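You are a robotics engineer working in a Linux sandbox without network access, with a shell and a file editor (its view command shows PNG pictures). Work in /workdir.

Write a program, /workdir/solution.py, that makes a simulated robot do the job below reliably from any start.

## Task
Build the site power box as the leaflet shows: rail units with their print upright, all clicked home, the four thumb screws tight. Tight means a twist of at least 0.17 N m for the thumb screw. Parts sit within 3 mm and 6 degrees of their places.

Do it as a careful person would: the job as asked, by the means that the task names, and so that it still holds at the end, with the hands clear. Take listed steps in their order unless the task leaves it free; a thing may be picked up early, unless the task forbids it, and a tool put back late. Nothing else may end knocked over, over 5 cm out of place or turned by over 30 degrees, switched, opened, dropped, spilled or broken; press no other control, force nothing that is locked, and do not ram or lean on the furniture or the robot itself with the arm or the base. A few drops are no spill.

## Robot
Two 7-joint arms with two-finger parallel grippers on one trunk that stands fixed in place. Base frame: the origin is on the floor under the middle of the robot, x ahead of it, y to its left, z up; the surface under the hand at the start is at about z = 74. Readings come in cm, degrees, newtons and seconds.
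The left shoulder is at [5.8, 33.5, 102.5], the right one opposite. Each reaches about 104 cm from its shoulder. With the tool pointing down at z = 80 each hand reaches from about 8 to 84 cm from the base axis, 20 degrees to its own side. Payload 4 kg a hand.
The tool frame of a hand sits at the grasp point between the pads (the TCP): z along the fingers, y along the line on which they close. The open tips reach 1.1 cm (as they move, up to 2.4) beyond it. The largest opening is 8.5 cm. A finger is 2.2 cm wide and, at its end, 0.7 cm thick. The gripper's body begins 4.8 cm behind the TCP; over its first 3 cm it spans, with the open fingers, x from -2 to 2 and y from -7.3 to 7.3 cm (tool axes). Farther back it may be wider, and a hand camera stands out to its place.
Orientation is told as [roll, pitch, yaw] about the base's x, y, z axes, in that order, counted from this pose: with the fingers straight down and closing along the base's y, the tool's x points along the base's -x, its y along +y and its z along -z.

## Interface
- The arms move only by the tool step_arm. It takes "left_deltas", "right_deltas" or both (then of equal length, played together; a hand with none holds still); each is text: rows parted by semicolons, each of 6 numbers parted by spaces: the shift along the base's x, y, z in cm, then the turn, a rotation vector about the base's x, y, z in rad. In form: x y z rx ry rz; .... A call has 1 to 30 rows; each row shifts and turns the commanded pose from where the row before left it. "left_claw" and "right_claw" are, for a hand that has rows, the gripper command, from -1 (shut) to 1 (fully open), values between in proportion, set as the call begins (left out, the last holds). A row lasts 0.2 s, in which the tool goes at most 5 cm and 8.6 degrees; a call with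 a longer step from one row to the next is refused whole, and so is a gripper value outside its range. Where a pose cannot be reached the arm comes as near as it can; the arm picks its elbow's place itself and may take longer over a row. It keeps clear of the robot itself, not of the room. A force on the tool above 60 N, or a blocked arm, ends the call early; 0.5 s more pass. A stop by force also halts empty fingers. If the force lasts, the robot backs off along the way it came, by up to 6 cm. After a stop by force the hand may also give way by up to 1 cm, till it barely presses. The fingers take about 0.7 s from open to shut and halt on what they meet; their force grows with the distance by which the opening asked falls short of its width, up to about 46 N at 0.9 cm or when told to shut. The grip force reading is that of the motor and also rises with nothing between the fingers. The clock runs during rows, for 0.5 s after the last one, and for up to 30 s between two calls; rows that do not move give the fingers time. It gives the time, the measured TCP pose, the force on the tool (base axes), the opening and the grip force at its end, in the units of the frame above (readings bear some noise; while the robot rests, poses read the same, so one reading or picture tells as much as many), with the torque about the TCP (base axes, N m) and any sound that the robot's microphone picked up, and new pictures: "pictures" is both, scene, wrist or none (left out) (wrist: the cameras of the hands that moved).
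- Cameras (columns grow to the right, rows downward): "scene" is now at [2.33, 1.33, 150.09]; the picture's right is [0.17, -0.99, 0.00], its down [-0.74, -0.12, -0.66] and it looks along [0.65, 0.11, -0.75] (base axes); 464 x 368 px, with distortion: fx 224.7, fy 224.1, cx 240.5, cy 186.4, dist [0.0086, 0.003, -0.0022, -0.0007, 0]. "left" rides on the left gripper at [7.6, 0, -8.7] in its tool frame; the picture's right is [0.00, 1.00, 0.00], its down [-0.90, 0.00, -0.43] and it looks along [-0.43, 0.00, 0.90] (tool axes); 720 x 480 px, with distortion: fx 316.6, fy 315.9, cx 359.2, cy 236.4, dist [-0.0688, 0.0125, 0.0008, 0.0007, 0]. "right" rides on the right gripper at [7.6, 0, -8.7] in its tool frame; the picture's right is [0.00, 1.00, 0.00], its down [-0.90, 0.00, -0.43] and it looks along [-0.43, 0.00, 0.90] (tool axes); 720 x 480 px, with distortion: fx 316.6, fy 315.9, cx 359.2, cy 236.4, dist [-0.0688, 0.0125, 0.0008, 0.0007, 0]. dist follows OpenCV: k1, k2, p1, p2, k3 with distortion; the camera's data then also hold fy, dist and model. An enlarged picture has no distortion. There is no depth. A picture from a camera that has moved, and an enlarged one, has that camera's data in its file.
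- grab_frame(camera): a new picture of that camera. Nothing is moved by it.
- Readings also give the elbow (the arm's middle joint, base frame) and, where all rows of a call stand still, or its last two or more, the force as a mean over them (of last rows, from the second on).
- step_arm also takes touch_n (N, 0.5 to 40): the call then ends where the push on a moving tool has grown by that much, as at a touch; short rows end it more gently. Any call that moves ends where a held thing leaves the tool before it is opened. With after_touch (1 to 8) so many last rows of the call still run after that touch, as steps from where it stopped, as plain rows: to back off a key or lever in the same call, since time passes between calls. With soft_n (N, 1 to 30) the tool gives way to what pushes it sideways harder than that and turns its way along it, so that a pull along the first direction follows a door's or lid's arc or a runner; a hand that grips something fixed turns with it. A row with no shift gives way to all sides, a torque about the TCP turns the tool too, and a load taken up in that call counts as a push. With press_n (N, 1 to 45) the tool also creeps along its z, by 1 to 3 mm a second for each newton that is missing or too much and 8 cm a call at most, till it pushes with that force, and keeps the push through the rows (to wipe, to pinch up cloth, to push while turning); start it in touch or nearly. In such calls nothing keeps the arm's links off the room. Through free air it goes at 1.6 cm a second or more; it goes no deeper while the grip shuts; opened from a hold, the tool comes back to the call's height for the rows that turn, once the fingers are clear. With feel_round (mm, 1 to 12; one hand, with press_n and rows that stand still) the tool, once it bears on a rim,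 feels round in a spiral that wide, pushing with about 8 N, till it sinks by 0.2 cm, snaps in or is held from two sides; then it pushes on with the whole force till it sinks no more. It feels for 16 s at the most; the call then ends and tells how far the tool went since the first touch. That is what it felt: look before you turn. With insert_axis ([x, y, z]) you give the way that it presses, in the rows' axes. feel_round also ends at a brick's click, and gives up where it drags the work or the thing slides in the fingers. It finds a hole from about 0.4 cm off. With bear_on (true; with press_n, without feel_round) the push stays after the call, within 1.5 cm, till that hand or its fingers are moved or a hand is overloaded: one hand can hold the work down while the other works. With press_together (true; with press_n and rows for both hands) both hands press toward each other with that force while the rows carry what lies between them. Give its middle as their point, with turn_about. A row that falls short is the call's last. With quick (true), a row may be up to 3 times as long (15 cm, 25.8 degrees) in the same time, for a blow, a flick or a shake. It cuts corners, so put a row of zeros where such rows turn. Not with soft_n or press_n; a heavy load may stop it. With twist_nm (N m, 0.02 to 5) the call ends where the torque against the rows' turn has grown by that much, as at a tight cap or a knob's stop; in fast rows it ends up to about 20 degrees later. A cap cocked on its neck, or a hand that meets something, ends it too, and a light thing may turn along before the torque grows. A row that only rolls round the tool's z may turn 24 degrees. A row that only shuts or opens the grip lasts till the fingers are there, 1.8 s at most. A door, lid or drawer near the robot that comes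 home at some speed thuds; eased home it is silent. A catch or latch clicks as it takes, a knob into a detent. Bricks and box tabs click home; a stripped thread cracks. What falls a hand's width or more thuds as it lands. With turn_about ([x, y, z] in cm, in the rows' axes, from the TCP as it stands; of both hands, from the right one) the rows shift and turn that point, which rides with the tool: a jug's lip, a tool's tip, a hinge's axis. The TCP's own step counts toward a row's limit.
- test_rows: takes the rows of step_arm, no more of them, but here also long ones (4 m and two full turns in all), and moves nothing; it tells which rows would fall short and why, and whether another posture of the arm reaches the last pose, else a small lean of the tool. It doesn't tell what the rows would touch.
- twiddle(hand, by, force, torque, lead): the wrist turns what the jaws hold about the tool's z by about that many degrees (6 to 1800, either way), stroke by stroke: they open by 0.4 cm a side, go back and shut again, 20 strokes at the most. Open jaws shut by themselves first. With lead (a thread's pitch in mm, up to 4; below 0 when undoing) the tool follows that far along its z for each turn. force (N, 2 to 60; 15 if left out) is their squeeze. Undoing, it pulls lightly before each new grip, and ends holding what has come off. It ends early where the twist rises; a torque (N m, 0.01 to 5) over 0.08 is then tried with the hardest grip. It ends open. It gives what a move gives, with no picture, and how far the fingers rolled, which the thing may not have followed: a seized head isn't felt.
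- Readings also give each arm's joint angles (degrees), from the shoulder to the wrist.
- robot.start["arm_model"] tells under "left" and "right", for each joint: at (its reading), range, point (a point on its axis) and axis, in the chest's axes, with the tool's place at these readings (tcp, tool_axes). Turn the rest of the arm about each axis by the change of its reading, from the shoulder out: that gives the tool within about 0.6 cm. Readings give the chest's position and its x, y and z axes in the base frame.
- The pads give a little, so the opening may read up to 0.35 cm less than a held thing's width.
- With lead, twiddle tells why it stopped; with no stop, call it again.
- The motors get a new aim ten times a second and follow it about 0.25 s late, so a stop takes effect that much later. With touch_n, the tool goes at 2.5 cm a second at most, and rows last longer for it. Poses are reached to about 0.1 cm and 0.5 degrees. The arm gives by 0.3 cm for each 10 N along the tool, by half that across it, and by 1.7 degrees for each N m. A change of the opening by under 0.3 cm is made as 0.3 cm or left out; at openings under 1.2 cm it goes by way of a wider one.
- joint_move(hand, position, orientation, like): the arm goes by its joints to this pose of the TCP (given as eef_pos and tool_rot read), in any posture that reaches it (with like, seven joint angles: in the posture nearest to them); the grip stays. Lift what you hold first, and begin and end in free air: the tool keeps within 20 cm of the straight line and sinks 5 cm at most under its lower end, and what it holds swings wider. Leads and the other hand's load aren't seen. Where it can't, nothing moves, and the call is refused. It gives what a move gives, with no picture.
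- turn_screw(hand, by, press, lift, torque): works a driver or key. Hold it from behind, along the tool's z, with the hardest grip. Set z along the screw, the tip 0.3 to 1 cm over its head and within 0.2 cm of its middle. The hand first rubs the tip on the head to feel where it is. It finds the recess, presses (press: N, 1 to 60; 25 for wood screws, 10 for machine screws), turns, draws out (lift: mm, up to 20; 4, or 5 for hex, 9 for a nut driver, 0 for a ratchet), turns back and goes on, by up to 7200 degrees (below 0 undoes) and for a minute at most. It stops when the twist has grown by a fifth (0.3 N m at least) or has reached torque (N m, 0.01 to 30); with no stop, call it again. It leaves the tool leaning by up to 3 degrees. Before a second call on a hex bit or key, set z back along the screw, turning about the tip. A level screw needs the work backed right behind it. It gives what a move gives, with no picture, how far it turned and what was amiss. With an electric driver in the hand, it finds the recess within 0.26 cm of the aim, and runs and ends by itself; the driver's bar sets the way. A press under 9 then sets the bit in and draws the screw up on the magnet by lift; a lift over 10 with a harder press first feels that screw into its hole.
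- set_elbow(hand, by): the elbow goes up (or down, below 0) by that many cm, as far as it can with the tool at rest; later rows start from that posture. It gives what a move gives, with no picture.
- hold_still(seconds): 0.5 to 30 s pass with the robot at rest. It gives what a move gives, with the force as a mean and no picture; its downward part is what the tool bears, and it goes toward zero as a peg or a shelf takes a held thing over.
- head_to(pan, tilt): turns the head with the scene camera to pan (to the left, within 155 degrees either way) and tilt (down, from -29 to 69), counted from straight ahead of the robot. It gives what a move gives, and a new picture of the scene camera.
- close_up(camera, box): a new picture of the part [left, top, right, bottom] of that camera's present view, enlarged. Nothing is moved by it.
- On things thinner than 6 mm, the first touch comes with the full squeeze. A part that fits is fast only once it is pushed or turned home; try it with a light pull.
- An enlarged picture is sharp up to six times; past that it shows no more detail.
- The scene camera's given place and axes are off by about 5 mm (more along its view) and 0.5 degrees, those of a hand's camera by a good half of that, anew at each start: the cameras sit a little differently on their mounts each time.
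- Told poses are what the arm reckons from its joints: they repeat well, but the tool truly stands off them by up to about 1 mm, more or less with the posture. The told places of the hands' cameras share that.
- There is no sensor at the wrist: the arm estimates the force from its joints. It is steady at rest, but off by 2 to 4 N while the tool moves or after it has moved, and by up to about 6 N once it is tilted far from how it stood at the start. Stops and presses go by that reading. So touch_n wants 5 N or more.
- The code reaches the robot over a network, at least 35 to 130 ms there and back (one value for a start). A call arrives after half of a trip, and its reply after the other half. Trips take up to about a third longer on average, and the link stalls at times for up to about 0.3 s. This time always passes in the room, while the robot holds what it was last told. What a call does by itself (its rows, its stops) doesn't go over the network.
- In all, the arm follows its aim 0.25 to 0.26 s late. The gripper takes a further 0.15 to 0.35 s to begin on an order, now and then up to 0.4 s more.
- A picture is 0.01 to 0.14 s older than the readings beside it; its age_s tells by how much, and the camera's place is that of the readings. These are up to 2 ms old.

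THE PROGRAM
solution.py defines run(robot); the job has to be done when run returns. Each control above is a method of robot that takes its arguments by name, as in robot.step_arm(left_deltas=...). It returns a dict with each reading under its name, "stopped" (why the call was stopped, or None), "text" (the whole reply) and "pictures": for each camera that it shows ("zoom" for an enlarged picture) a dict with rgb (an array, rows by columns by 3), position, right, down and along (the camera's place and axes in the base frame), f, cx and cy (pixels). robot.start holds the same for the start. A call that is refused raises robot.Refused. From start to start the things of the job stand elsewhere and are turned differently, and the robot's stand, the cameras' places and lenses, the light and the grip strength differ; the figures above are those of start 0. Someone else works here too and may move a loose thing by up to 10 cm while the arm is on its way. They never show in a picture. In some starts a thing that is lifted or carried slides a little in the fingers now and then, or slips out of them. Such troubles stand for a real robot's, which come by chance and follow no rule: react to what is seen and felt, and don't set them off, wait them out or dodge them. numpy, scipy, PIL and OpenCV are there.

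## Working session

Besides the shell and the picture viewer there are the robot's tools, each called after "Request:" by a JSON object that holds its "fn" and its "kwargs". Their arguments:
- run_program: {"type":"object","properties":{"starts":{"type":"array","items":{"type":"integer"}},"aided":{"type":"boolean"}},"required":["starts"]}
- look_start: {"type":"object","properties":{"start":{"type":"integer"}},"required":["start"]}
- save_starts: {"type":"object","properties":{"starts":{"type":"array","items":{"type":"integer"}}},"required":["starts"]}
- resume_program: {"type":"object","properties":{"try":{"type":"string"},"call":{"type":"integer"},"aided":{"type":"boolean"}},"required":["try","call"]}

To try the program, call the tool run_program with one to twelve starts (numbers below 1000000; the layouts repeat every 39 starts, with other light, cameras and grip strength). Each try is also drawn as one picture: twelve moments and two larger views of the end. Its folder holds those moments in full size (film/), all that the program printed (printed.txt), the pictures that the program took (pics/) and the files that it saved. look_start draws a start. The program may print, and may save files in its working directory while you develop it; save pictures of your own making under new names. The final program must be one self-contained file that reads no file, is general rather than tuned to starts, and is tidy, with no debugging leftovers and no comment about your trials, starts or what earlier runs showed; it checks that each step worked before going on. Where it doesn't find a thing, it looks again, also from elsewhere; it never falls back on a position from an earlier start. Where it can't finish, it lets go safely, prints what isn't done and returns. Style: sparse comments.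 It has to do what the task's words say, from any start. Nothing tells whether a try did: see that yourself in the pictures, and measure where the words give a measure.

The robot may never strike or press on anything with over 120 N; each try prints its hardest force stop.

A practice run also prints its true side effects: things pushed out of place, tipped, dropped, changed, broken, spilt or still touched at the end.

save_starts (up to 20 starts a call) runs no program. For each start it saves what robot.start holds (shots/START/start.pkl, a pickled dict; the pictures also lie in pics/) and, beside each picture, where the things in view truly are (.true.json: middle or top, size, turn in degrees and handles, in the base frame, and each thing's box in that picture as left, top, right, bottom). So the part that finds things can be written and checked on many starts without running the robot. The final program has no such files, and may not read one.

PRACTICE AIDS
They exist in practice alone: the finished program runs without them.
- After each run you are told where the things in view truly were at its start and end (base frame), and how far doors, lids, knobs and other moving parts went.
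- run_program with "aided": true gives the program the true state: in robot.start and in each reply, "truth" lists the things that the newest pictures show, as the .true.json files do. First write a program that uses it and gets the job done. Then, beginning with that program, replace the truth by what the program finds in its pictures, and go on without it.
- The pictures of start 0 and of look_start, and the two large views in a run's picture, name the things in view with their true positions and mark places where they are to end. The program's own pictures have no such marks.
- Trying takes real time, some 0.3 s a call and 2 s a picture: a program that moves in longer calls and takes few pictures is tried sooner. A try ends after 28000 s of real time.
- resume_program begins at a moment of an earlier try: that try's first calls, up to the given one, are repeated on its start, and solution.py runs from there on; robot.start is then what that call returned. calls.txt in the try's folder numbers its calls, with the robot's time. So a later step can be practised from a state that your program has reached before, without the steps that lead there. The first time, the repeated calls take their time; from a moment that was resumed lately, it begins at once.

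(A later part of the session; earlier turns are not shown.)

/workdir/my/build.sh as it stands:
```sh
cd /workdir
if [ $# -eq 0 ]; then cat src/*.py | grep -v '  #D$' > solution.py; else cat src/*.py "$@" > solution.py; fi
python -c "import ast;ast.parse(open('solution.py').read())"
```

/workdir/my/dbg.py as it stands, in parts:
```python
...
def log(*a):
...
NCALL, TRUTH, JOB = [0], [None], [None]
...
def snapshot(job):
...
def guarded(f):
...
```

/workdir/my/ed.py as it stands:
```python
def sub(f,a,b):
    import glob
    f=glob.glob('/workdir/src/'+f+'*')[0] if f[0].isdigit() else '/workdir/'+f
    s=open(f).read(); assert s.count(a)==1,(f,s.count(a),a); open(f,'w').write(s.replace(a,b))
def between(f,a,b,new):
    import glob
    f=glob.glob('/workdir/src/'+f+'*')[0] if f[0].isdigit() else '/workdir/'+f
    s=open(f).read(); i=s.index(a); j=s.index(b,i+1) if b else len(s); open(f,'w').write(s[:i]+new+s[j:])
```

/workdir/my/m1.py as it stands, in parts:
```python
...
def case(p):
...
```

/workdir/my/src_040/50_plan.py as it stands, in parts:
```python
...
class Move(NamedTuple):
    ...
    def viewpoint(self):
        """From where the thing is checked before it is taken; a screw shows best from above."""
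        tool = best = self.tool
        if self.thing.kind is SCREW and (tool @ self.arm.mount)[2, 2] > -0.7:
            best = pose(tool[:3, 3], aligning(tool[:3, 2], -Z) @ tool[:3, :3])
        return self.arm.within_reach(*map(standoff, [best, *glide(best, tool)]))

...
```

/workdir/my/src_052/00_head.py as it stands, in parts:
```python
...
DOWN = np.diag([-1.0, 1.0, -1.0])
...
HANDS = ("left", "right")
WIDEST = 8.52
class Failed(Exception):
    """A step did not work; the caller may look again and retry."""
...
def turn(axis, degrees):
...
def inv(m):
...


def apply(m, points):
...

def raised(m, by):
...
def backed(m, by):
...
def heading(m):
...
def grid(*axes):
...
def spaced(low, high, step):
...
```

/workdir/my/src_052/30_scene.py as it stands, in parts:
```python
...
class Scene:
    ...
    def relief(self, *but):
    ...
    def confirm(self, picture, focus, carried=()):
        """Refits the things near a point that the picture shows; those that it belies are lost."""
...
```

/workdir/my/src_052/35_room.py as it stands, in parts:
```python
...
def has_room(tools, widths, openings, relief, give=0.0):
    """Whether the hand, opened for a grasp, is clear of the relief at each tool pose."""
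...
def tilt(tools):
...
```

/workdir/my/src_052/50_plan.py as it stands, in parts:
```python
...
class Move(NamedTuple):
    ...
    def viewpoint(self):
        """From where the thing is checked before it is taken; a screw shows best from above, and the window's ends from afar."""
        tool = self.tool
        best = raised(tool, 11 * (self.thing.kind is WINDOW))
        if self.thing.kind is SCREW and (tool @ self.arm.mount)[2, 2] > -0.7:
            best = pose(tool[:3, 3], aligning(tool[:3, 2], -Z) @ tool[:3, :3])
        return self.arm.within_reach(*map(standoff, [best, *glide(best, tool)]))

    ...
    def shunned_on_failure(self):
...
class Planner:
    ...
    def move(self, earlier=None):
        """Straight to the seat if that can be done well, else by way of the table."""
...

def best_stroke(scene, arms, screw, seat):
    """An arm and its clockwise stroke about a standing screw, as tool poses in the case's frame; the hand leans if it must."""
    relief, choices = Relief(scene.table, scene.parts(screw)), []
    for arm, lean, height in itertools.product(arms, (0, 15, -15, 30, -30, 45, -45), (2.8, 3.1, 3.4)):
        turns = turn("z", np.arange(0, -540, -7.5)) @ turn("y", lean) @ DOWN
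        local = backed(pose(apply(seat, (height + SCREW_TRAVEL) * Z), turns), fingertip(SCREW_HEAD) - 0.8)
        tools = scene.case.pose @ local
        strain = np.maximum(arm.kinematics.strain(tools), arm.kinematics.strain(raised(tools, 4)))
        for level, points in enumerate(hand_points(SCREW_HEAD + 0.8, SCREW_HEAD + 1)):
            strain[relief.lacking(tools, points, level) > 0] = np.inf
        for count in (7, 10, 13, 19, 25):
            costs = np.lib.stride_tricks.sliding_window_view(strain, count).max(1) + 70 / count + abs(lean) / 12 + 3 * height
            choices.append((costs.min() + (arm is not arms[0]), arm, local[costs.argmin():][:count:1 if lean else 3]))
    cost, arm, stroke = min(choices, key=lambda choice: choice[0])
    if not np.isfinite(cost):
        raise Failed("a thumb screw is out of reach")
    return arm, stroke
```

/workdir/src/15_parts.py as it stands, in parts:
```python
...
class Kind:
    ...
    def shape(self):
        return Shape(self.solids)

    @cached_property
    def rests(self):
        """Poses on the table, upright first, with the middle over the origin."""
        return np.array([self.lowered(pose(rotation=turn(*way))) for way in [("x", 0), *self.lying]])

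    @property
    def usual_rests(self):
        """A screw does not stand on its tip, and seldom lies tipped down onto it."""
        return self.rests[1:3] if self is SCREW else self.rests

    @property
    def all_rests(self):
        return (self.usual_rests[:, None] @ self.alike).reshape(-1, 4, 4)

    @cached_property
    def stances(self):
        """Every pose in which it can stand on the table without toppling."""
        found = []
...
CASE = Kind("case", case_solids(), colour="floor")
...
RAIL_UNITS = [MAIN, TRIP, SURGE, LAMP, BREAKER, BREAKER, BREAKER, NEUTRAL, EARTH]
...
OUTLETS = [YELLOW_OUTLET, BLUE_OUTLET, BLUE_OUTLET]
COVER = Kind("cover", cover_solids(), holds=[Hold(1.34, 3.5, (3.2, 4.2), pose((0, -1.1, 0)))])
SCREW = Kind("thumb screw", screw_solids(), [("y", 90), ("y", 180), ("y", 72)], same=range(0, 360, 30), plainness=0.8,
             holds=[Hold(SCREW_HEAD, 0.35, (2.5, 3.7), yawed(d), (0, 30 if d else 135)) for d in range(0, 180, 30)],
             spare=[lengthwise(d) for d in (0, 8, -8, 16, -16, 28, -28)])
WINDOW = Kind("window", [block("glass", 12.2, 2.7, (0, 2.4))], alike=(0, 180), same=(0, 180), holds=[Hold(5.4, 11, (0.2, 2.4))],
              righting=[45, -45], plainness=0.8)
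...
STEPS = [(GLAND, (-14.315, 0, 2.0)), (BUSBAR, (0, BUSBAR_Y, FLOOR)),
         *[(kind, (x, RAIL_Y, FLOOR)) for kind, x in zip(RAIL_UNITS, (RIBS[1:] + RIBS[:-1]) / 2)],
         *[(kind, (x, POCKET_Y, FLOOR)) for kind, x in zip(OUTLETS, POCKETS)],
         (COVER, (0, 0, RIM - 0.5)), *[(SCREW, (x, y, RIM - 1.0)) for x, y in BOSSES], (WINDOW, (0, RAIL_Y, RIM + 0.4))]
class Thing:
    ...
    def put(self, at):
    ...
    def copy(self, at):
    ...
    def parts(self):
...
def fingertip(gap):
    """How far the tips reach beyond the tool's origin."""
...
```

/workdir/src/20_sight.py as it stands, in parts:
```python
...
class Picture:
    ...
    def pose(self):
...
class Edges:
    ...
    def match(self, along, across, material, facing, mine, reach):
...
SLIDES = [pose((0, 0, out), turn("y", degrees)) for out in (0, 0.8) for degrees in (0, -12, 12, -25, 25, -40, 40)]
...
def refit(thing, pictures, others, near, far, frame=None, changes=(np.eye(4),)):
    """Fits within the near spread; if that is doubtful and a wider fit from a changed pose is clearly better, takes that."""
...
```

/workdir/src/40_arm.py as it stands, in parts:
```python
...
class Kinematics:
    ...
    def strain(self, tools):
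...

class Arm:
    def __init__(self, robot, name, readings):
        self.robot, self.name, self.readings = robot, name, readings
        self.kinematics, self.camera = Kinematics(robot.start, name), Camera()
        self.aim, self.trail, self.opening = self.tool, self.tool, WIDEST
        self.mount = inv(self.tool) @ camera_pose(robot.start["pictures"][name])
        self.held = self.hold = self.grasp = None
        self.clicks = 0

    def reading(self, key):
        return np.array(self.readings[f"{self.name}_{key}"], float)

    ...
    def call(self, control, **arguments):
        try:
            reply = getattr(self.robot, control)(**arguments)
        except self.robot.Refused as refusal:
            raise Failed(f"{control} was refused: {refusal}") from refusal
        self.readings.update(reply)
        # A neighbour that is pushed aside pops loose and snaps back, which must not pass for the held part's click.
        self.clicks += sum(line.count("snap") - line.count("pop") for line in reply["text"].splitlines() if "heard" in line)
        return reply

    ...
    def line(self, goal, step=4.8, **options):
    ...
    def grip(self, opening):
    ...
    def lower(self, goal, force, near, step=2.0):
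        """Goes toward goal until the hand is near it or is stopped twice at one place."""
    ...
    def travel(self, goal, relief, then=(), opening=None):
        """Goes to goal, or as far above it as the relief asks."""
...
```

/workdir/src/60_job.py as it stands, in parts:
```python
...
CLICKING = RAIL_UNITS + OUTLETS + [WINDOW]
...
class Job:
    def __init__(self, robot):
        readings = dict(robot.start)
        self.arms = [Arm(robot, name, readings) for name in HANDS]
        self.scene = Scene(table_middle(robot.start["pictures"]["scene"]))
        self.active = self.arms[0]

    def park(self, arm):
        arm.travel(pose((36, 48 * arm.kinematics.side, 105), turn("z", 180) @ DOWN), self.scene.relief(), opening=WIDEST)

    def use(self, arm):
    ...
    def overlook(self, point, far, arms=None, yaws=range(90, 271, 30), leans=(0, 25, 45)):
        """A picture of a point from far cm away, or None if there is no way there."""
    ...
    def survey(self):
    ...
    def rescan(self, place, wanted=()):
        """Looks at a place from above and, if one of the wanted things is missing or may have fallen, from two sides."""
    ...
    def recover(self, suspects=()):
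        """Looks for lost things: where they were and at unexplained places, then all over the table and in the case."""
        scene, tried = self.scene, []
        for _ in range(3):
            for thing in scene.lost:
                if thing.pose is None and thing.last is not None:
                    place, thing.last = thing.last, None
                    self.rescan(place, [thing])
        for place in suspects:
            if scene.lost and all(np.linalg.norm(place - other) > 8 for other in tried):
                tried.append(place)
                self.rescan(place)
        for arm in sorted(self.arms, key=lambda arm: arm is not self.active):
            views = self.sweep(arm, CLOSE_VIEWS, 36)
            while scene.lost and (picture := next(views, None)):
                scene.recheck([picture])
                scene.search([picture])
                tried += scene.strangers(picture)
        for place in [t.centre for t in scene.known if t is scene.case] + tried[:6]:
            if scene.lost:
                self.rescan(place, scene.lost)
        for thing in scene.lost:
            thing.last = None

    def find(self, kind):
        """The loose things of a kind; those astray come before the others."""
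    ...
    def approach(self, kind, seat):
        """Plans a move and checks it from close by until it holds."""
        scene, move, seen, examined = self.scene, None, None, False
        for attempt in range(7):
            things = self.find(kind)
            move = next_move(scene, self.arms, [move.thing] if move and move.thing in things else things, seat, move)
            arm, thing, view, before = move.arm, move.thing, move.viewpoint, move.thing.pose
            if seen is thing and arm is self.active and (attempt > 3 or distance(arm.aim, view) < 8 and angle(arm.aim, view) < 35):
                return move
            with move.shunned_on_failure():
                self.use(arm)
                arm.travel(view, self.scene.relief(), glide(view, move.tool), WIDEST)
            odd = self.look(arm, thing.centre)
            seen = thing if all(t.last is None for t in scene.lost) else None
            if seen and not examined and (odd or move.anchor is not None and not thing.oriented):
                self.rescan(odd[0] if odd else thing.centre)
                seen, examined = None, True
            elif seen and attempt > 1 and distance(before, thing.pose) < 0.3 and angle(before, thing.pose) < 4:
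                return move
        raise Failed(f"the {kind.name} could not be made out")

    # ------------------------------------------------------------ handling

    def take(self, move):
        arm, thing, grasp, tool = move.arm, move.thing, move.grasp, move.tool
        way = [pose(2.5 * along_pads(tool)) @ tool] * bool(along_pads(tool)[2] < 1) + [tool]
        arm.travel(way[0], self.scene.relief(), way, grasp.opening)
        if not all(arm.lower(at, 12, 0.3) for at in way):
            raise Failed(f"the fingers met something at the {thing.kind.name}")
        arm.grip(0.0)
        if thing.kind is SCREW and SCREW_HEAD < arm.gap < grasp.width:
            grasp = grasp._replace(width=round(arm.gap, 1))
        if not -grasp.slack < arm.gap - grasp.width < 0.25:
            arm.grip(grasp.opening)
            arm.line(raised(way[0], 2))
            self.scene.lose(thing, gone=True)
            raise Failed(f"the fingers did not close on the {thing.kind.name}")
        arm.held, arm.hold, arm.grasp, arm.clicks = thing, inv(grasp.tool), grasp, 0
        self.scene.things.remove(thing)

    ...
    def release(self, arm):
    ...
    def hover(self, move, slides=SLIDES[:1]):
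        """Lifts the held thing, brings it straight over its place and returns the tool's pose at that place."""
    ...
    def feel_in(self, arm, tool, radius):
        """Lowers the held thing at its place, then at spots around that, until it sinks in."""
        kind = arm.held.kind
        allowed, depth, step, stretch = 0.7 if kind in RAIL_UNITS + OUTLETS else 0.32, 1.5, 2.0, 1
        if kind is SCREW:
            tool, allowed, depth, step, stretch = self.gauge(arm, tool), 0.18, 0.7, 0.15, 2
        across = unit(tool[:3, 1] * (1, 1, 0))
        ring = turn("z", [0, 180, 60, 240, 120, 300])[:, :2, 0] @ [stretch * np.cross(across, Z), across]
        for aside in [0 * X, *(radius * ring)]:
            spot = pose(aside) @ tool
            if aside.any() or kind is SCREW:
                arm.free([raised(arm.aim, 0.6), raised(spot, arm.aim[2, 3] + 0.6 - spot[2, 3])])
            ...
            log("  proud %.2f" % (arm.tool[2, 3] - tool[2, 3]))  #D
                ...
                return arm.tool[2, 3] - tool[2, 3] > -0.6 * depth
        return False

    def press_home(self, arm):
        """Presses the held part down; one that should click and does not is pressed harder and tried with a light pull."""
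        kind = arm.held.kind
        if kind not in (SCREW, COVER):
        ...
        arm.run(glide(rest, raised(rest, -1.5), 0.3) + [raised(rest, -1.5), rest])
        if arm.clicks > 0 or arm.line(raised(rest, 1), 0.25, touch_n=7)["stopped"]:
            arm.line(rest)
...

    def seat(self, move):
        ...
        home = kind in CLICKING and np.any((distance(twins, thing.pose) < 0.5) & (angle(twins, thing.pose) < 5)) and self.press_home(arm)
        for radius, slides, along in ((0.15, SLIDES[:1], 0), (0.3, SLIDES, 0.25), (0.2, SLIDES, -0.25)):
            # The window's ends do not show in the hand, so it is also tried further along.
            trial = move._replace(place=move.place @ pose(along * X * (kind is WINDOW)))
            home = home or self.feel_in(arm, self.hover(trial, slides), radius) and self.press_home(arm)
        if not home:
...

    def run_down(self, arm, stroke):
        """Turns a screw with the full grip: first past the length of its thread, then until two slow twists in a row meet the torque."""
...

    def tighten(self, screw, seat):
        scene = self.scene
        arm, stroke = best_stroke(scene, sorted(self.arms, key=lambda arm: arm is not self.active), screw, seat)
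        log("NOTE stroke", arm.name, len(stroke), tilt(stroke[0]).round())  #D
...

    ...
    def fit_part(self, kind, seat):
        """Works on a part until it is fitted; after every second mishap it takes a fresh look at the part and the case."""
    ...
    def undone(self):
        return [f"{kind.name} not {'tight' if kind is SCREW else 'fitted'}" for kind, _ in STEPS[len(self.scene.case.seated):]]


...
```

```bash
cd /workdir && cat > /tmp/pr.py <<'E'
import glob,re,numpy as np,collections
res=collections.defaultdict(list)
for f in sorted(glob.glob('runs/0[345]*_start*/log.txt')):
    if int(f[5:8])<36: continue
    L=open(f).read().split('\n'); kind=None
    for i,l in enumerate(L):
        m=re.match(r'TAKE (.*?) (left|right) ',l)
        if m: kind=m.group(1)
        m=re.match(r'  proud (\S+)',l)
        if m and i+1<len(L):
            nxt=[x for x in L[i+1:i+4] if x.startswith('#')]
            if nxt and 'touch_n=40' in nxt[0]:
                ok='snap' in nxt[0] or 'snap' in L[i-1] or 'snap' in L[i-2]
                ok2=ok or (len(nxt)>1 and 'snap' in nxt[1])
                g='outlet' if 'outlet' in kind else kind if kind in('window','busbar','cable gland') else 'unit'
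                res[g,'ok' if ok else 'ok2' if ok2 else 'no'].append(float(m.group(1)))
for k,v in sorted(res.items()):
    v=np.array(v); print(k,len(v),np.percentile(v,[0,5,25,50,75,90,95,99,100]).round(2) if len(v)>25 else np.sort(v))
E
python /tmp/pr.py
```

```text
('busbar', 'no') 21 [-0.65 -0.18 -0.16 -0.12 -0.12 -0.11 -0.07 -0.07 -0.06 -0.05 -0.03 -0.03
 -0.03 -0.01  0.    0.01  0.03  0.1   0.24  0.25  0.32]
('cable gland', 'no') 20 [-0.11 -0.06 -0.06 -0.04 -0.04 -0.04 -0.03 -0.02 -0.01 -0.01 -0.01 -0.01
  0.01  0.01  0.02  0.03  0.03  0.05  0.06  0.09]
('outlet', 'ok') 64 [-0.06 -0.01  0.03  0.07  0.09  0.13  0.16  0.32  0.53]
('unit', 'no') 3 [0.48 0.49 0.54]
('unit', 'ok') 201 [-0.29  0.    0.07  0.1   0.13  0.15  0.17  0.21  0.58]
('window', 'no') 13 [-0.15 -0.02 -0.02  0.14  0.14  0.19  0.22  0.23  0.26  0.27  0.3   0.3
  0.31]
('window', 'ok') 24 [-0.11 -0.09 -0.07 -0.06 -0.04 -0.02 -0.02 -0.01  0.01  0.01  0.04  0.04
  0.04  0.07  0.08  0.1   0.13  0.16  0.17  0.17  0.19  0.19  0.22  0.3 ]
```

```bash
cd /workdir && grep -c "pop" runs/*/log.txt | grep -v ":0" ; grep -h "pop" runs/0[2345]*/log.txt | cut -c1-260 | tail -30; ls runs/052_start491; head -c 600 runs/052_start491/calls.txt
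```

```text
runs/033_start334/log.txt:2
runs/035_start361/log.txt:1
runs/045_start464/log.txt:1
runs/046_start472/log.txt:2
runs/046_start473/log.txt:1
runs/047_start478/log.txt:1
runs/048_start469/log.txt:3
runs/048_start470/log.txt:6
runs/053_start464/log.txt:1
#168 353s step_ Rdeltas=8 touch_n=10 | [57.66 -2.69 78.14] t0 F[-1.  1.  1.] g0.00 STOP  7 : touch heard: pop
#170 355s step_ Rdeltas=1 Rclaw=-0.77 | [57.65 -2.55 78.16] t0 F[-1.  2.  0.] g1.00  heard: pop
#782 1686s step_ Ldeltas=4 touch_n=7 | [55.98  1.99 83.14] t1 F[ 1. -1. -1.] g5.40  heard: pop
#1178 2583s step_ Rdeltas=4 touch_n=10 | [69.37 -0.5  82.81] t15 F[-2.  2.  2.] g5.38 STOP  4 : touch heard: pop
#550 1199s step_ Ldeltas=8 touch_n=10 | [69.43  4.57 79.64] t15 F[ 1. -2. -3.] g0.00 STOP  6 : touch heard: pop
#1267 2818s step_ Ldeltas=10 | [ 59.6  -15.22  79.85] t22 F[-0.  2.  2.] g5.43  heard: pop, pop, pop, pop, pop, pop
#257 535s step_ Ldeltas=5 touch_n=40 | [69.29  8.71 81.58] t16 F[-2. -1.  2.] g4.49 STOP  4 : touch heard: snap, pop
#1107 2402s step_ Rdeltas=4 touch_n=10 | [56.    1.16 81.94] t1 F[1. 1. 2.] g5.40 STOP  4 : touch heard: pop
#135 267s step_ Ldeltas=2 touch_n=10 | [62.8   6.8  82.53] t0 F[ 2. -0. -2.] g5.41 STOP  2 : touch heard: pop
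EXP dx -0.45 dy 0.00: z 0.42 0.40 0.40 at -0.46 0.15  T -0.35 -0.66 ['heard: pop', '', '', '']
#150 290s step_ Ldeltas=9 touch_n=6 | [62.8   8.   82.29] t1 F[ 1. -2. -0.] g5.41  heard: pop
#167 372s step_ Ldeltas=2 touch_n=10 | [60.15 -3.43 82.51] t0 F[-0.  1.  0.] g5.40 STOP  2 : touch heard: pop
#169 376s step_ Ldeltas=7 | [60.14 -3.49 82.46] t0 F[-1.  1. -1.] g5.40  heard: pop
EXP dx -0.45 dy 0.00: z 0.39 0.10 0.34 at -0.35 -0.09  T 0.14 -0.12 ['heard: pop', 'heard: snap', 'heard: pop', 'heard: snap']
#180 392s step_ Ldeltas=5 touch_n=40 | [60.14 -3.51 81.83] t0 F[-2.  1.  2.] g5.40 STOP  4 : touch heard: pop
EXP dx -0.60 dy 0.00: z 0.03 -0.29 -0.30 at -0.46 0.04  T -0.41 -0.20 ['', 'heard: pop', '', '']
#188 407s step_ Ldeltas=9 touch_n=6 | [60.47 -3.31 81.81] t0 F[0. 1. 2.] g5.47  heard: pop
#251 460s step_ Ldeltas=2 touch_n=10 | [69.26  0.55 83.09] t17 F[3. 2. 1.] g5.38 STOP  2 : touch heard: pop
calls.txt
film
film.png
pics
printed.txt
solution.py
1 1.3 s step_arm
2 2.0 s step_arm
3 7.7 s step_arm
4 13.3 s step_arm
5 13.4 s close_up
6 15.6 s step_arm
7 15.7 s close_up
8 17.7 s step_arm
9 17.7 s close_up
10 20.0 s step_arm
11 20.0 s close_up
12 22.6 s step_arm
13 22.7 s close_up
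14 25.9 s step_arm
15 27.9 s step_arm
16 27.9 s close_up
17 30.1 s step_arm
18 30.2 s close_up
19 32.2 s step_arm
20 32.2 s close_up
21 34.5 s step_arm
22 34.5 s close_up
23 37.1 s step_arm
24 37.2 s close_up
25 41.6 s step_arm
26 41.7 s close_up
27 74.0 s step_arm
28 74.1 s close_up
29 75.8 s step_arm
30 78.1 s step_arm
31 79.8 s step_arm
32 80.8 s step_arm
33 8
```

```bash
cd /workdir && for p in "033_start334 168" "035_start361 782" "045_start464 1178" "046_start472 550" "046_start472 1267" "046_start473 257" "047_start478 1107"; do set -- $p; echo "=== $1 $2"; n=$(grep -n "^#$2 " runs/$1/log.txt | cut -d: -f1); head -$n runs/$1/log.txt | grep "TAKE\|DRAG" | tail -1 | cut -c1-120; sed -n "$((n-3)),$((n+7))p" runs/$1/log.txt | cut -c1-150; done
```

```text
=== 033_start334 168
TAKE circuit breaker right cost 1.1 w4.5 tilt 0/0 [ 55.27 -21.87  74.  ] t0 h-99  -> seat
#166 345s step_ Rdeltas=2 | [ 55.3  -21.95  82.38] t0 F[-1.  1. -2.] g4.47  
#167 347s step_ Rdeltas=8 | [57.68 -2.62 89.52] t0 F[-0.  1.  0.] g2.67 STOP  7 : the held thing left the tool; the commanded pose is now the measured
FAILED the right arm was interrupted: stopped in row 7 (right hand): the held thing left the tool; the commanded pose is now the measured one 
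#168 353s step_ Rdeltas=8 touch_n=10 | [57.66 -2.69 78.14] t0 F[-1.  1.  1.] g0.00 STOP  7 : touch heard: pop
#169 354s step_ Rdeltas=3 touch_n=10 | [57.68 -2.7  78.14] t0 F[-0.  0.  0.] g0.00 STOP  1 : touch heard: snap
#170 355s step_ Rdeltas=1 Rclaw=-0.77 | [57.65 -2.55 78.16] t0 F[-1.  2.  0.] g1.00  heard: pop
NOTE lost@170 circu 0.86
#171 356s step_ Rdeltas=2 | [57.66 -2.64 85.18] t0 F[-1.  2.  0.] g1.00  heard: snap
== circuit breaker at call 171 cpu 95 real 609
#172 358s step_ Rdeltas=9 Rclaw=1.0 | [ 46.13   4.15 103.71] t25 F[-1. -0. -1.] g8.53  
#174 360s step_ Rdeltas=5 Rclaw=1.0 | [43.17  2.26 91.67] t45 F[-2.  1. -1.] g8.53  
=== 035_start361 782
TAKE window left cost 2.7 w5.4 tilt 0/0 [43.17 32.83 74.  ] t0 h-90  -> seat
  proud 0.18
#780 1683s step_ Ldeltas=5 touch_n=40 | [56.02  1.85 82.24] t1 F[-1. -2.  0.] g5.40 STOP  4 : touch 
#781 1685s step_ Ldeltas=7 | [56.04  1.85 82.24] t1 F[ 1. -7. -3.] g5.40  
#782 1686s step_ Ldeltas=4 touch_n=7 | [55.98  1.99 83.14] t1 F[ 1. -1. -1.] g5.40  heard: pop
#783 1687s step_ Ldeltas=2 | [56.02  1.97 84.73] t1 F[-0. -1. -3.] g5.40  
#784 1688s step_ Ldeltas=3 | [56.01  1.39 87.56] t1 F[ 1.  1. -1.] g5.40  
  look v785 odd [] case 0.87 d0.04o ; screw  0.96 d0.05o 
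  hold 0.94 [ 0.    0.04 -0.04] [ 0.  -1.2 -0.1] 
#786 1691s step_ Ldeltas=1 | [56.11  1.46 87.58] t2 F[-0.  0.  0.] g5.40  
#787 1694s step_ Ldeltas=4 touch_n=10 | [56.05  1.43 82.08] t2 F[0. 1. 1.] g5.40 STOP  4 : touch 
  proud 0.03
=== 045_start464 1178
TAKE window right  cost 3.4 w5.4 tilt 15/15 [ 67.07 -28.58  74.  ] t0 h-90  -> seat
  look v1176 odd [] 
  hold 0.91 [-0.05  0.01 -0.14] [ 0.  -0.   0.1] 
#1177 2580s step_ Rdeltas=1 | [69.31 -0.5  88.01] t15 F[-2.  4.  2.] g5.38  
#1178 2583s step_ Rdeltas=4 touch_n=10 | [69.37 -0.5  82.81] t15 F[-2.  2.  2.] g5.38 STOP  4 : touch heard: pop
#1179 2585s step_ Rdeltas=1 touch_n=10 | [69.41 -0.53 82.63] t16 F[-2.  2.  3.] g5.38 STOP  1 : touch heard: snap
  proud 0.16
#1180 2587s step_ Rdeltas=5 touch_n=40 | [69.43 -0.52 82.6 ] t16 F[-3.  2.  4.] g5.38 STOP  4 : touch 
#1181 2588s step_ Rdeltas=1 Rclaw=0.4 | [69.42 -0.49 82.46] t15 F[-3.  3.  2.] g5.93  
#1182 2589s step_ Rdeltas=2 | [69.32 -0.48 85.02] t15 F[-2.  3.  1.] g5.93  
#1183 2590s step_ Ldeltas=2 Lclaw=1.0 | [ 36.    48.01 105.02] t0 F[ 1.  0. -0.] g8.50  
#1184 2594s step_ Rdeltas=15 Rclaw=1.0 | [ 35.97 -48.06 104.83] t0 F[-0.  3.  2.] g8.50  
=== 046_start472 550
TAKE earth block left  cost 2.3 w4.5 tilt 15/15 [63.89 -4.35 74.  ] t0 h-90  -> seat
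#548 1193s step_ Ldeltas=2 | [63.91 -4.18 82.58] t15 F[ 1. -2. -5.] g4.52  
#549 1194s step_ Ldeltas=5 | [69.42  4.87 89.68] t15 F[ 0.  0. -1.] g3.38 STOP  5 : the held thing left the tool; the commanded pose is now the measur
FAILED the left arm was interrupted: stopped in row 5 (left hand): the held thing left the tool; the commanded pose is now the measured one 
#550 1199s step_ Ldeltas=8 touch_n=10 | [69.43  4.57 79.64] t15 F[ 1. -2. -3.] g0.00 STOP  6 : touch heard: pop
#551 1201s step_ Ldeltas=3 touch_n=10 | [69.4   4.38 79.52] t15 F[ 1. -0. -1.] g0.00 STOP  1 : touch heard: snap
#552 1202s step_ Ldeltas=1 Lclaw=-0.77 | [69.41  4.41 79.56] t15 F[ 2. -3.  0.] g0.99  
NOTE lost@552 earth 0.98
#553 1203s step_ Ldeltas=2 | [69.37  4.51 86.45] t15 F[ 0.  0. -2.] g0.99  
== earth block at call 553 cpu 248 real 1235
#554 1206s step_ Ldeltas=11 Lclaw=1.0 | [ 57.92  -2.48 103.56] t25 F[ 1.  0. -1.] g8.51  
NOTE search@555 earth:0.82[70 -7 75]
=== 046_start472 1267
TAKE window left PINCH cost 7.9 w7.2 tilt 15/-1 [69.26 10.7  81.06] t36 h-87 astray -> any
#1264 2811s step_ Ldeltas=2 touch_n=12 | [68.31  9.67 82.94] t15 F[-2.  0.  3.] g8.51  
#1265 2813s step_ Ldeltas=1 Lclaw=-1.0 | [68.29  9.54 83.01] t15 F[ 0. -2.  3.] g7.03  
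#1266 2815s step_ Ldeltas=2 | [68.84 10.03 84.63] t16 F[ 6. -0. -1.] g6.57  
#1267 2818s step_ Ldeltas=10 | [ 59.6  -15.22  79.85] t22 F[-0.  2.  2.] g5.43  heard: pop, pop, pop, pop, pop, pop
  look v1268 odd [] 
  hold 0.64 [-0.15  0.01  0.81] [  0.4 -24.8  -0. ] 
#1269 2821s step_ Ldeltas=7 | [ 59.62 -15.85  80.93] t25 F[-0.  4. 11.] g5.40  
  look v1270 odd [] 
  hold 0.16 [-0.05  0.03 -0.07] [ 0.1 -0.1 -0.3] 
#1271 2823s step_ Ldeltas=1 | [ 59.4  -15.83  80.99] t25 F[ 2. -1.  9.] g5.40  
#1272 2825s step_ Ldeltas=2 touch_n=10 | [ 59.46 -15.59  79.83] t25 F[ 0. -0.  2.] g5.40 STOP  2 : touch 
=== 046_start473 257
TAKE circuit breaker left  cost 2.6 w4.5 tilt 15/15 [63.93 -8.5  74.  ] t0 h-107  -> seat
#255 529s step_ Ldeltas=1 | [69.25  8.69 89.8 ] t15 F[ 0. -1. -0.] g4.49  
#256 533s step_ Ldeltas=5 touch_n=10 | [69.3   8.71 81.72] t15 F[-1. -2.  1.] g4.49 STOP  5 : touch 
  proud 0.15
#257 535s step_ Ldeltas=5 touch_n=40 | [69.29  8.71 81.58] t16 F[-2. -1.  2.] g4.49 STOP  4 : touch heard: snap, pop
#258 536s step_ Ldeltas=1 Lclaw=0.31 | [69.3   8.7  81.47] t15 F[-2. -2.  3.] g5.61  heard: snap
#259 537s step_ Ldeltas=2 | [69.3  8.7 84. ] t15 F[ 0.  0. -2.] g5.61  
== circuit breaker at call 259 cpu 133 real 675
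#260 542s step_ Ldeltas=14 Lclaw=1.0 | [ 35.98  47.97 104.88] t0 F[ 0. -2.  1.] g8.51  
#261 545s step_ Rdeltas=12 Rclaw=1.0 | [ 58.27 -43.53  82.66] t60 F[ 0. -2.  2.] g8.48  
  look v262 odd [] circui 0.95 d0.03o e[0.1 0.1 0. ]; earth  0.94 d0.06o e[0.  0.1 0. ]
TAKE circuit breaker right  cost 8.0 w4.5 tilt 60/30 [ 63.35 -35.71  74.9 ] t90 h-7  -> [64.4 -9.2 74. ] t0 h-90
=== 047_start478 1107
TAKE window right  cost 2.4 w5.4 tilt 2/0 [55.98  1.21 80.01] t2 h90 astray -> seat
  look v1105 odd [] case 0.90 d0.04o e[ 0.  -0.1  0. ]; screw  0.90 d0.03o 
  hold 0.89 [-0.   -0.06 -0.19] [-0.   0.7  0. ] 
#1106 2399s step_ Rdeltas=1 | [55.99  1.11 87.56] t1 F[ 0. -1. -1.] g5.40  
#1107 2402s step_ Rdeltas=4 touch_n=10 | [56.    1.16 81.94] t1 F[1. 1. 2.] g5.40 STOP  4 : touch heard: pop
  proud 0.19
#1108 2404s step_ Rdeltas=5 touch_n=40 | [56.02  1.21 81.9 ] t1 F[ 2. -1.  2.] g5.40 STOP  4 : touch heard: snap
#1109 2406s step_ Rdeltas=1 Rclaw=0.4 | [55.92  1.11 81.75] t1 F[ 2. -2.  2.] g6.01  
#1110 2406s step_ Rdeltas=2 | [55.96  1.14 84.41] t1 F[ 0. -1.  1.] g6.01  
#1111 2408s step_ Ldeltas=2 Lclaw=1.0 | [ 36.08  47.95 105.07] t0 F[ 0. -0.  1.] g8.50  
#1112 2411s step_ Rdeltas=15 Rclaw=1.0 | [ 36.06 -48.15 104.97] t0 F[2. 0. 2.] g8.53  
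#1113 2415s step_ Rdeltas=14 Rclaw=1.0 | [57.93  1.46 97.54] t0 F[1. 1. 0.] g8.53  
```

```bash
cd /workdir && sed -n 1,75p src/35_room.py; cat src/00_head.py | sed -n 1,112p
```

```text
# ---------------------------------------------------------------- room to move, ways to hold

class Relief:
    """The height of the table and of all that stands on it, grown by several margins."""
    CELL = 0.125
    MARGINS = (0.125, 0.5, 1.25, 2.0)

    def __init__(self, table, parts):
        self.origin = table - TABLE_HALF
        heights = np.full((2 * TABLE_HALF / self.CELL).astype(int), TABLE_Z, np.float32)
        for shape, at in parts:
            for index in np.flatnonzero(~shape.hollow):
                cells = (apply(at, shape.solids[index])[:, :2] - self.origin) / self.CELL
                low, high = np.clip([cells.min(0), cells.max(0) + 2], 0, heights.shape).astype(int)
                window = heights[low[0]:high[0], low[1]:high[1]]
                if window.size:
                    inside = cv2.fillConvexPoly(np.zeros(window.shape, np.uint8), cv2.convexHull(np.int32((cells - low)[:, ::-1] * 8)), 1, shift=3)
                    xs, ys = [self.origin[k] + self.CELL * np.arange(low[k], high[k]) for k in (0, 1)]
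                    tops = [-(a * xs[:, None] + b * ys + d) / c for a, b, c, d in shape.planes[shape.owner == index] @ inv(at) if c > 0.3]
                    np.maximum(window, np.min(tops, 0) * inside, out=window)
        widths = [2 * round(margin / self.CELL) + 1 for margin in self.MARGINS]
        kernels = [cv2.getStructuringElement(cv2.MORPH_ELLIPSE if w < 30 else cv2.MORPH_RECT, (w, w)) for w in widths]
        self.levels = [cv2.dilate(heights, kernel) + margin for kernel, margin in zip(kernels, self.MARGINS)]

    def under(self, points, level):
        cells = np.clip(((points[..., :2] - self.origin) / self.CELL + 0.5).astype(int), 0, np.subtract(self.levels[0].shape, 1))
        return self.levels[level][cells[..., 0], cells[..., 1]]

    def brink(self, poses):
        """By how much poses are too near the table's edge for a part that may fall and tumble there."""
        return np.maximum(20 - np.min(TABLE_HALF - np.abs(poses[..., :2, 3] - self.origin - TABLE_HALF), -1), 0)

    def lacking(self, poses, points, level):
        """How much higher each pose has to be for its points to be clear."""
        points = apply(poses, points)
        return (self.under(points, level) - points[..., 2]).max(-1)


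@lru_cache(64)
def hand_points(shut, opening):
    tips, links, body = hand_boxes(shut, opening)
    tips = box_points(tips, 0.4)
    return tips[(tips[:, 2] > fingertip(shut) - 0.7) | (np.abs(tips[:, 0]) > 0.74)], box_points(links, 1.1), box_points(body, 2.5)


@lru_cache(64)
def bulk_points(kind):
    corners = kind.shape.corners
    return box_points([np.transpose([corners.min(0), corners.max(0)])], 2.0)


def has_room(tools, widths, openings, relief, give=0.0):
    """Whether the hand, opened for a grasp, is clear of the relief at each tool pose."""
    result = np.zeros(len(tools), bool)
    widths, openings = np.broadcast_to(widths, len(tools)), np.broadcast_to(openings, len(tools))
    for width, opening in set(zip(widths, openings)):
        alike = np.flatnonzero((widths == width) & (openings == opening))
        for rest in np.array_split(alike, len(alike) // 2000 + 1):
            for level, points in enumerate(hand_points(width, opening)):
                rest = rest[relief.lacking(tools[rest], points, level) < give]
            result[rest] = True
    return result


class Grasp(NamedTuple):
    """A tool pose in a part's frame, the gaps shut and open, and how much less than its width the shut gap may be."""
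    tool: np.ndarray
    width: float
    opening: float
    cost: float
    family: int
    slack: float = 0.45

"""Builds the site power box. Lengths are in cm, angles in degrees, poses are 4x4 matrices."""
import copy
import itertools
from collections import Counter
from contextlib import contextmanager, suppress
from functools import cached_property, lru_cache
from typing import NamedTuple

import cv2
import numpy as np
from scipy.ndimage import gaussian_filter1d
from scipy.spatial import ConvexHull
from scipy.spatial.transform import Rotation

X, Y, Z = np.eye(3)
DOWN = np.diag([-1.0, 1.0, -1.0])
TABLE_Z = 74.0
TABLE_HALF = np.array([35.0, 65.0])
HANDS = ("left", "right")
WIDEST = 8.52


class Failed(Exception):
    """A step did not work; the caller may look again and retry."""


# ---------------------------------------------------------------- poses

def turn(axis, degrees):
    a = np.radians(np.asarray(degrees, float))
    i, j = {"x": (1, 2), "y": (2, 0), "z": (0, 1)}[axis]
    m = np.zeros(a.shape + (3, 3))
    m[..., 3 - i - j, 3 - i - j] = 1
    m[..., i, i] = m[..., j, j] = np.cos(a)
    m[..., j, i] = np.sin(a)
    m[..., i, j] = -np.sin(a)
    return m


def pose(position=(0, 0, 0), rotation=np.eye(3)):
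    position, rotation = np.asarray(position, float), np.asarray(rotation, float)
    m = np.zeros(np.broadcast_shapes(position.shape[:-1], rotation.shape[:-2]) + (4, 4))
    m[..., :3, :3], m[..., :3, 3], m[..., 3, 3] = rotation, position, 1
    return m


def yawed(degrees):
    return pose(rotation=turn("z", degrees))


def inv(m):
    return np.linalg.inv(m)


def apply(m, points):
    offset = m[..., None, :3, 3] if m.ndim > 2 else m[:3, 3]
    return np.asarray(points, float) @ np.swapaxes(m[..., :3, :3], -1, -2) + offset


def raised(m, by):
    return pose(np.multiply.outer(by, Z)) @ m


def backed(m, by):
    return m @ pose(np.multiply.outer(by, -Z))


def unit(v):
    return v / (np.linalg.norm(v, axis=-1, keepdims=True) + 1e-12)


def rotvec(rotation):
    return Rotation.from_matrix(rotation).as_rotvec()


def spin(vector):
    return Rotation.from_rotvec(vector).as_matrix()


def twist(six):
    return pose(six[:3], spin(six[3:]))


def aligning(a, b):
    """The least turn that takes direction a to direction b."""
    axis = np.cross(a, b)
    if np.linalg.norm(axis) < 1e-6 and a @ b < 0:
        return spin(np.pi * unit(np.cross(a, X if abs(a[0]) < 0.9 else Y)))
    return spin(unit(axis) * np.arctan2(np.linalg.norm(axis), a @ b))


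def angle(a, b):
    trace = np.sum(a[..., :3, :3] * b[..., :3, :3], axis=(-1, -2))
    return np.degrees(np.arccos(np.clip((trace - 1) / 2, -1, 1)))


def distance(a, b):
    return np.linalg.norm(a[..., :3, 3] - b[..., :3, 3], axis=-1)


def heading(m):
    return np.degrees(np.arctan2(m[..., 1, 0], m[..., 0, 0]))


def grid(*axes):
    return np.stack(np.meshgrid(*axes, indexing="ij"), -1).reshape(-1, len(axes))


def spaced(low, high, step):
    return np.linspace(low, high, int(np.ceil((high - low) / step - 1e-6)) + 1)
```

```bash
cd /workdir && cat > /tmp/e.py <<'E'
from ed import *
sub('40','''class Arm:
    def __init__(self, robot, name, readings):
        self.robot, self.name, self.readings = robot, name, readings
''','''class Senses(dict):
    """The latest readings, and the clicks heard beyond those of the fitted parts; a part that pops loose counts against them."""
    clicks = 0

    def note(self, reply):
        self.update(reply)
        self.clicks += sum(line.count("snap") - line.count("pop") for line in reply["text"].splitlines() if "heard" in line)


class Arm:
    def __init__(self, robot, name, senses):
        self.robot, self.name, self.senses = robot, name, senses
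''')
sub('40','''        self.clicks = 0

    def reading''','''
    def reading''')
sub('40','self.readings[f"','self.senses[f"')
sub('40','''        self.readings.update(reply)
        # A neighbour that is pushed aside pops loose and snaps back, which must not pass for the held part's click.
        self.clicks += sum(line.count("snap") - line.count("pop") for line in reply["text"].splitlines() if "heard" in line)
''','''        self.senses.note(reply)
''')
sub('50','''a screw shows best from above, and the window's ends from afar."""
        tool = self.tool
        best = raised(tool, 11 * (self.thing.kind is WINDOW))
''','''a screw shows best from above."""
        best = tool = self.tool
''')
sub('50','''def best_stroke(''','''def best_poke(scene, arms, point):
    """An arm and the pose in which its shut fingertips rest on a point of a fitted part."""
    yaw, lean = grid(heading(scene.case.pose) + np.arange(0, 360, 90), [0, 15, -15, 30, -30]).T
    tools = backed(pose(point, turn("z", yaw) @ turn("y", lean) @ DOWN) @ pose(np.outer(0.8 * np.sign(lean), X)), fingertip(0))
    costs = np.array([arm.kinematics.strain(raised(tools[:, None], [0, 4])).max(1) + np.abs(lean) / 8 + 3 * (arm is not arms[0]) for arm in arms])
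    costs[:, ~has_room(raised(tools, 0.4), 0.0, 0.0, scene.relief())] = np.inf
    arm, k = np.unravel_index(costs.argmin(), costs.shape)
    if not np.isfinite(costs[arm, k]):
        raise Failed("a fitted part is out of reach")
    return arms[arm], tools[k]


def best_stroke(''')
sub('60','''        readings = dict(robot.start)
        self.arms = [Arm(robot, name, readings) for name in HANDS]
''','''        self.senses = Senses(robot.start)
        self.arms = [Arm(robot, name, self.senses) for name in HANDS]
''')
sub('60','''    def park(self, arm):''','''    @property
    def active_first(self):
        return sorted(self.arms, key=lambda arm: arm is not self.active)

    def park(self, arm):''')
sub('60','for arm in sorted(self.arms, key=lambda arm: arm is not self.active):','for arm in self.active_first:')
sub('60','best_stroke(scene, sorted(self.arms, key=lambda arm: arm is not self.active), screw, seat)','best_stroke(scene, self.active_first, screw, seat)')
sub('60','''        arm.held, arm.hold, arm.grasp, arm.clicks = thing, inv(grasp.tool), grasp, 0
''','''        arm.held, arm.hold, arm.grasp = thing, inv(grasp.tool), grasp
        self.senses.clicks = min(self.senses.clicks, 0)
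''')
sub('60','''        kind = arm.held.kind
        if kind not in (SCREW, COVER):
            arm.line(raised(arm.aim, -5), 1.0, touch_n=40)
        if kind not in CLICKING or arm.clicks > 0:
''','''        def clicked():
            if kind is WINDOW and self.senses.clicks < 0:
                raise Failed("a part under the window has come loose")
            return self.senses.clicks > 0

        kind = arm.held.kind
        if kind not in (SCREW, COVER) and not clicked():
            arm.line(raised(arm.aim, -5), 1.0, touch_n=40)
        if kind not in CLICKING or clicked():
''')
sub('60','if arm.clicks > 0 or arm.line','if clicked() or arm.line')
sub('60','''        for radius, slides, along in ((0.15, SLIDES[:1], 0), (0.3, SLIDES, 0.25), (0.2, SLIDES, -0.25)):
            # The window's ends do not show in the hand, so it is also tried further along.
            trial = move._replace(place=move.place @ pose(along * X * (kind is WINDOW)))
''','''        unfelt = X * (kind is WINDOW) + Y * (kind in RAIL_UNITS)
        for radius, slides, offset in ((0.15, SLIDES[:1], 0), (0.3, SLIDES, 0.18), (0.2, SLIDES, -0.18)):
            # Along one axis a miss hardly shows in the height, so the place is varied along it.
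            trial = move._replace(place=move.place @ pose(offset * unfelt))
''')
sub('60','''else 0.32, 1.5, 2.0, 1
''','''else 0.32, 1.5, 2.0, 0.2 if kind is WINDOW else 1
''')
sub('60','''    def run_down(self, arm, stroke):''','''    def press_fitted(self):
        """Presses on the fitted parts, the outer ones first, until what has come loose has clicked home again."""
        scene = self.scene
        self.rescan(scene.case.centre)
        self.find(CASE)
        for kind, seat in sorted(scene.case.seated, key=lambda fitted: -abs(fitted[1][0, 3])):
            if self.senses.clicks < 0 and kind in CLICKING:
                top = (0, 0, 7.8) if kind in OUTLETS else (0, 1.1, 6)
                arm, tool = best_poke(scene, self.active_first, apply(scene.case.pose @ seat, top))
                self.use(arm)
                arm.travel(tool, scene.relief(), opening=0.0)
                if arm.lower(raised(tool, 0.4), 10, 0.3):
                    arm.line(raised(tool, -3), 1.0, touch_n=40)
                log("NOTE poke", kind.name, arm.name, tilt(tool).round(), self.senses.clicks)  #D
                arm.line(raised(tool, 2.5))
        self.senses.clicks = 0

    def run_down(self, arm, stroke):''')
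sub('60','''    # ------------------------------------------------------------ handling
''','''    def locate_window(self, window):
        """Finds the window's ends in a picture from straight above, since they show neither from close by nor in the hand."""
        scene, arm = self.scene, self.active
        if picture := self.overlook(window.centre, 40, [arm], leans=[10]) or self.overlook(window.centre, 40):
            trials = [window.copy(window.pose @ pose(shift * X)) for shift in spaced(-2, 2, 0.5)]
            window.put(max(trials, key=lambda trial: scene.refit(trial, [picture], scene.parts(window))).pose)
            scene.confirm(picture, window.centre)
            log("  locate %.2f" % window.merit, [round(float((inv(window.pose) @ t.pose)[0, 3]), 2) for t in trials] if window.pose is not None else "lost", tilt(self.active.tool).round())  #D
        self.use(arm)
        if window.pose is None or scene.case.pose is None:
            raise Failed("the window or the case has moved")

    # ------------------------------------------------------------ handling
''')
sub('60','''        things = self.find(kind)
        if kind is SCREW and (screw''','''        things = self.find(kind)
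        if self.senses.clicks < 0 and not any(t.astray for t in self.scene.known):
            self.press_fitted()
            return False
        if kind is SCREW and (screw''')
sub('60','''            return False
        with move.shunned_on_failure():
            self.take(move)''','''            return False
        if kind is WINDOW and move.anchor is not None:
            self.locate_window(move.thing)
        with move.shunned_on_failure():
            self.take(move)''')
sub('60','''        return [f"{kind.name} not {'tight' if kind is SCREW else 'fitted'}" for kind, _ in STEPS[len(self.scene.case.seated):]]
''','''        left = [f"{kind.name} not {'tight' if kind is SCREW else 'fitted'}" for kind, _ in STEPS[len(self.scene.case.seated):]]
        return left + ["a fitted part has come loose"] * (self.senses.clicks < 0)
''')
E
PYTHONPATH=/workdir/my python /tmp/e.py && grep -n "clicks\|readings" src/*.py my/dbg.py | cut -c1-160
cat > my/e15.py <<'E'


def run(robot):
    def tell(tag, arm):
        T = robot.grab_frame(camera=arm.name).get("truth") or []; NCALL[0] += 1
        w = [q for q in T if "window" in q["name"]]; c = [q for q in T if "case" in q["name"]]
        if not (w and c): return log("EXP", tag, "no truth", len(T))
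        w, c = w[0], c[0]; S = JOB[0].scene
        R = S.case.pose[:3, :3]
        believed = apply(arm.tool @ arm.hold, WINDOW.shape.centre)
        log("EXP", tag, "true off", (R.T @ (np.array(w["centre"]) - c["centre"]) - (0, 4.2, 4.3)).round(2), "yaw", (w["yaw"] - c["yaw"] + 90) % 180 - 90, "tilt", w["tilt"], w["foot_top_z"],
            "| err w", (R.T @ (believed - w["centre"])).round(2), "c", (R.T @ (S.case.centre - c["centre"]))[:2].round(2), "clicks", JOB[0].senses.clicks)
    _press, _hover, _locate, _seat = Job.press_home, Job.hover, Job.locate_window, Job.seat
    def press(self, arm):
        if arm.held.kind is not WINDOW: return _press(self, arm)
        tell("touch", arm)
        r = _press(self, arm)
        tell("press", arm)
        return r
    def locate(self, window):
        before = window.centre
        _locate(self, window)
        T = robot.grab_frame(camera=self.active.name).get("truth") or []; NCALL[0] += 1
        for w in [q for q in T if "window" in q["name"]]:
            log("EXP locate err before", (window.pose[:3, :3].T @ (before - w["centre"])).round(2), "after", (window.pose[:3, :3].T @ (window.centre - w["centre"])).round(2))
    tried = []
    def seat(self, move):
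        arm = move.arm
        if move.thing.kind is WINDOW and not tried:
            tried.append(1)
            for dx in (0.5, -0.5, 0.62, -0.62, 0.4, -0.4):
                tool = self.hover(move._replace(place=move.place @ pose(dx * X)))
                tell("bad hover", arm)
                if self.senses.clicks < 0: break
                arm.lower(raised(tool, -1.5), 10, 1.8); arm.line(raised(arm.aim, -2), 1.0, touch_n=25)
                tell("bad press", arm)
        return _seat(self, move)
    Job.press_home, Job.locate_window, Job.seat = press, locate, seat
    def f():
        job = Job(robot); S = job.scene
        job.survey()
        for k in (2, 10, 11, 14): job.fit_part(STEPS[k][0], pose(STEPS[k][1]))
        robot.head_to(pan=140, tilt=0); NCALL[0] += 1
        for arm in job.arms: job.park(arm); robot.grab_frame(camera=arm.name); NCALL[0] += 1
        job.arms[0].grip(WIDEST)
        pickle.dump(snapshot(job), open("s%03d.pkl" % NCALL[0], "wb")); log("READY", NCALL[0], job.senses.clicks)
        job.fit_part(WINDOW, pose(STEPS[-1][1]))
        tell("end", job.active)
        robot.head_to(pan=0, tilt=48); job.park(job.active)
        print("clicks", job.senses.clicks)
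    guarded(f)
E
sed -n '/def seat/,/def press_fitted/p' src/60_job.py
```

```text
src/40_arm.py:109:    """The latest readings, and the clicks heard beyond those of the fitted parts; a part that pops loose counts against them."""
src/40_arm.py:110:    clicks = 0
src/40_arm.py:114:        self.clicks += sum(line.count("snap") - line.count("pop") for line in reply["text"].splitlines() if "heard" in line)
src/60_job.py:198:        self.senses.clicks = min(self.senses.clicks, 0)
src/60_job.py:330:            if kind is WINDOW and self.senses.clicks < 0:
src/60_job.py:332:            return self.senses.clicks > 0
src/60_job.py:365:            if self.senses.clicks < 0 and kind in CLICKING:
src/60_job.py:372:                log("NOTE poke", kind.name, arm.name, tilt(tool).round(), self.senses.clicks)  #D
src/60_job.py:374:        self.senses.clicks = 0
src/60_job.py:441:        if self.senses.clicks < 0 and not any(t.astray for t in self.scene.known):
src/60_job.py:491:        return left + ["a fitted part has come loose"] * (self.senses.clicks < 0)
    def seat(self, move):
        arm, thing, kind = move.arm, move.thing, move.thing.kind
        twins = move.goal @ kind.same
        home = kind in CLICKING and np.any((distance(twins, thing.pose) < 0.5) & (angle(twins, thing.pose) < 5)) and self.press_home(arm)
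        unfelt = X * (kind is WINDOW) + Y * (kind in RAIL_UNITS)
        for radius, slides, offset in ((0.15, SLIDES[:1], 0), (0.3, SLIDES, 0.18), (0.2, SLIDES, -0.18)):
            # Along one axis a miss hardly shows in the height, so the place is varied along it.
            trial = move._replace(place=move.place @ pose(offset * unfelt))
            home = home or self.feel_in(arm, self.hover(trial, slides), radius) and self.press_home(arm)
        if not home:
            raise Failed(f"the {kind.name} does not go into its place")
        self.release(arm)

    def press_fitted(self):
```

```bash
cd /workdir && cat > /tmp/e.py <<'E'
from ed import *
sub('60','''does not go into its place")
        self.release(arm)''','''does not go into its place")
        self.senses.clicks -= kind in CLICKING
        self.release(arm)''')
E
PYTHONPATH=/workdir/my python /tmp/e.py && bash my/build.sh my/dbg.py my/e15.py && python -c "import solution" && rm -f log.txt
```

```text
(no output)
```

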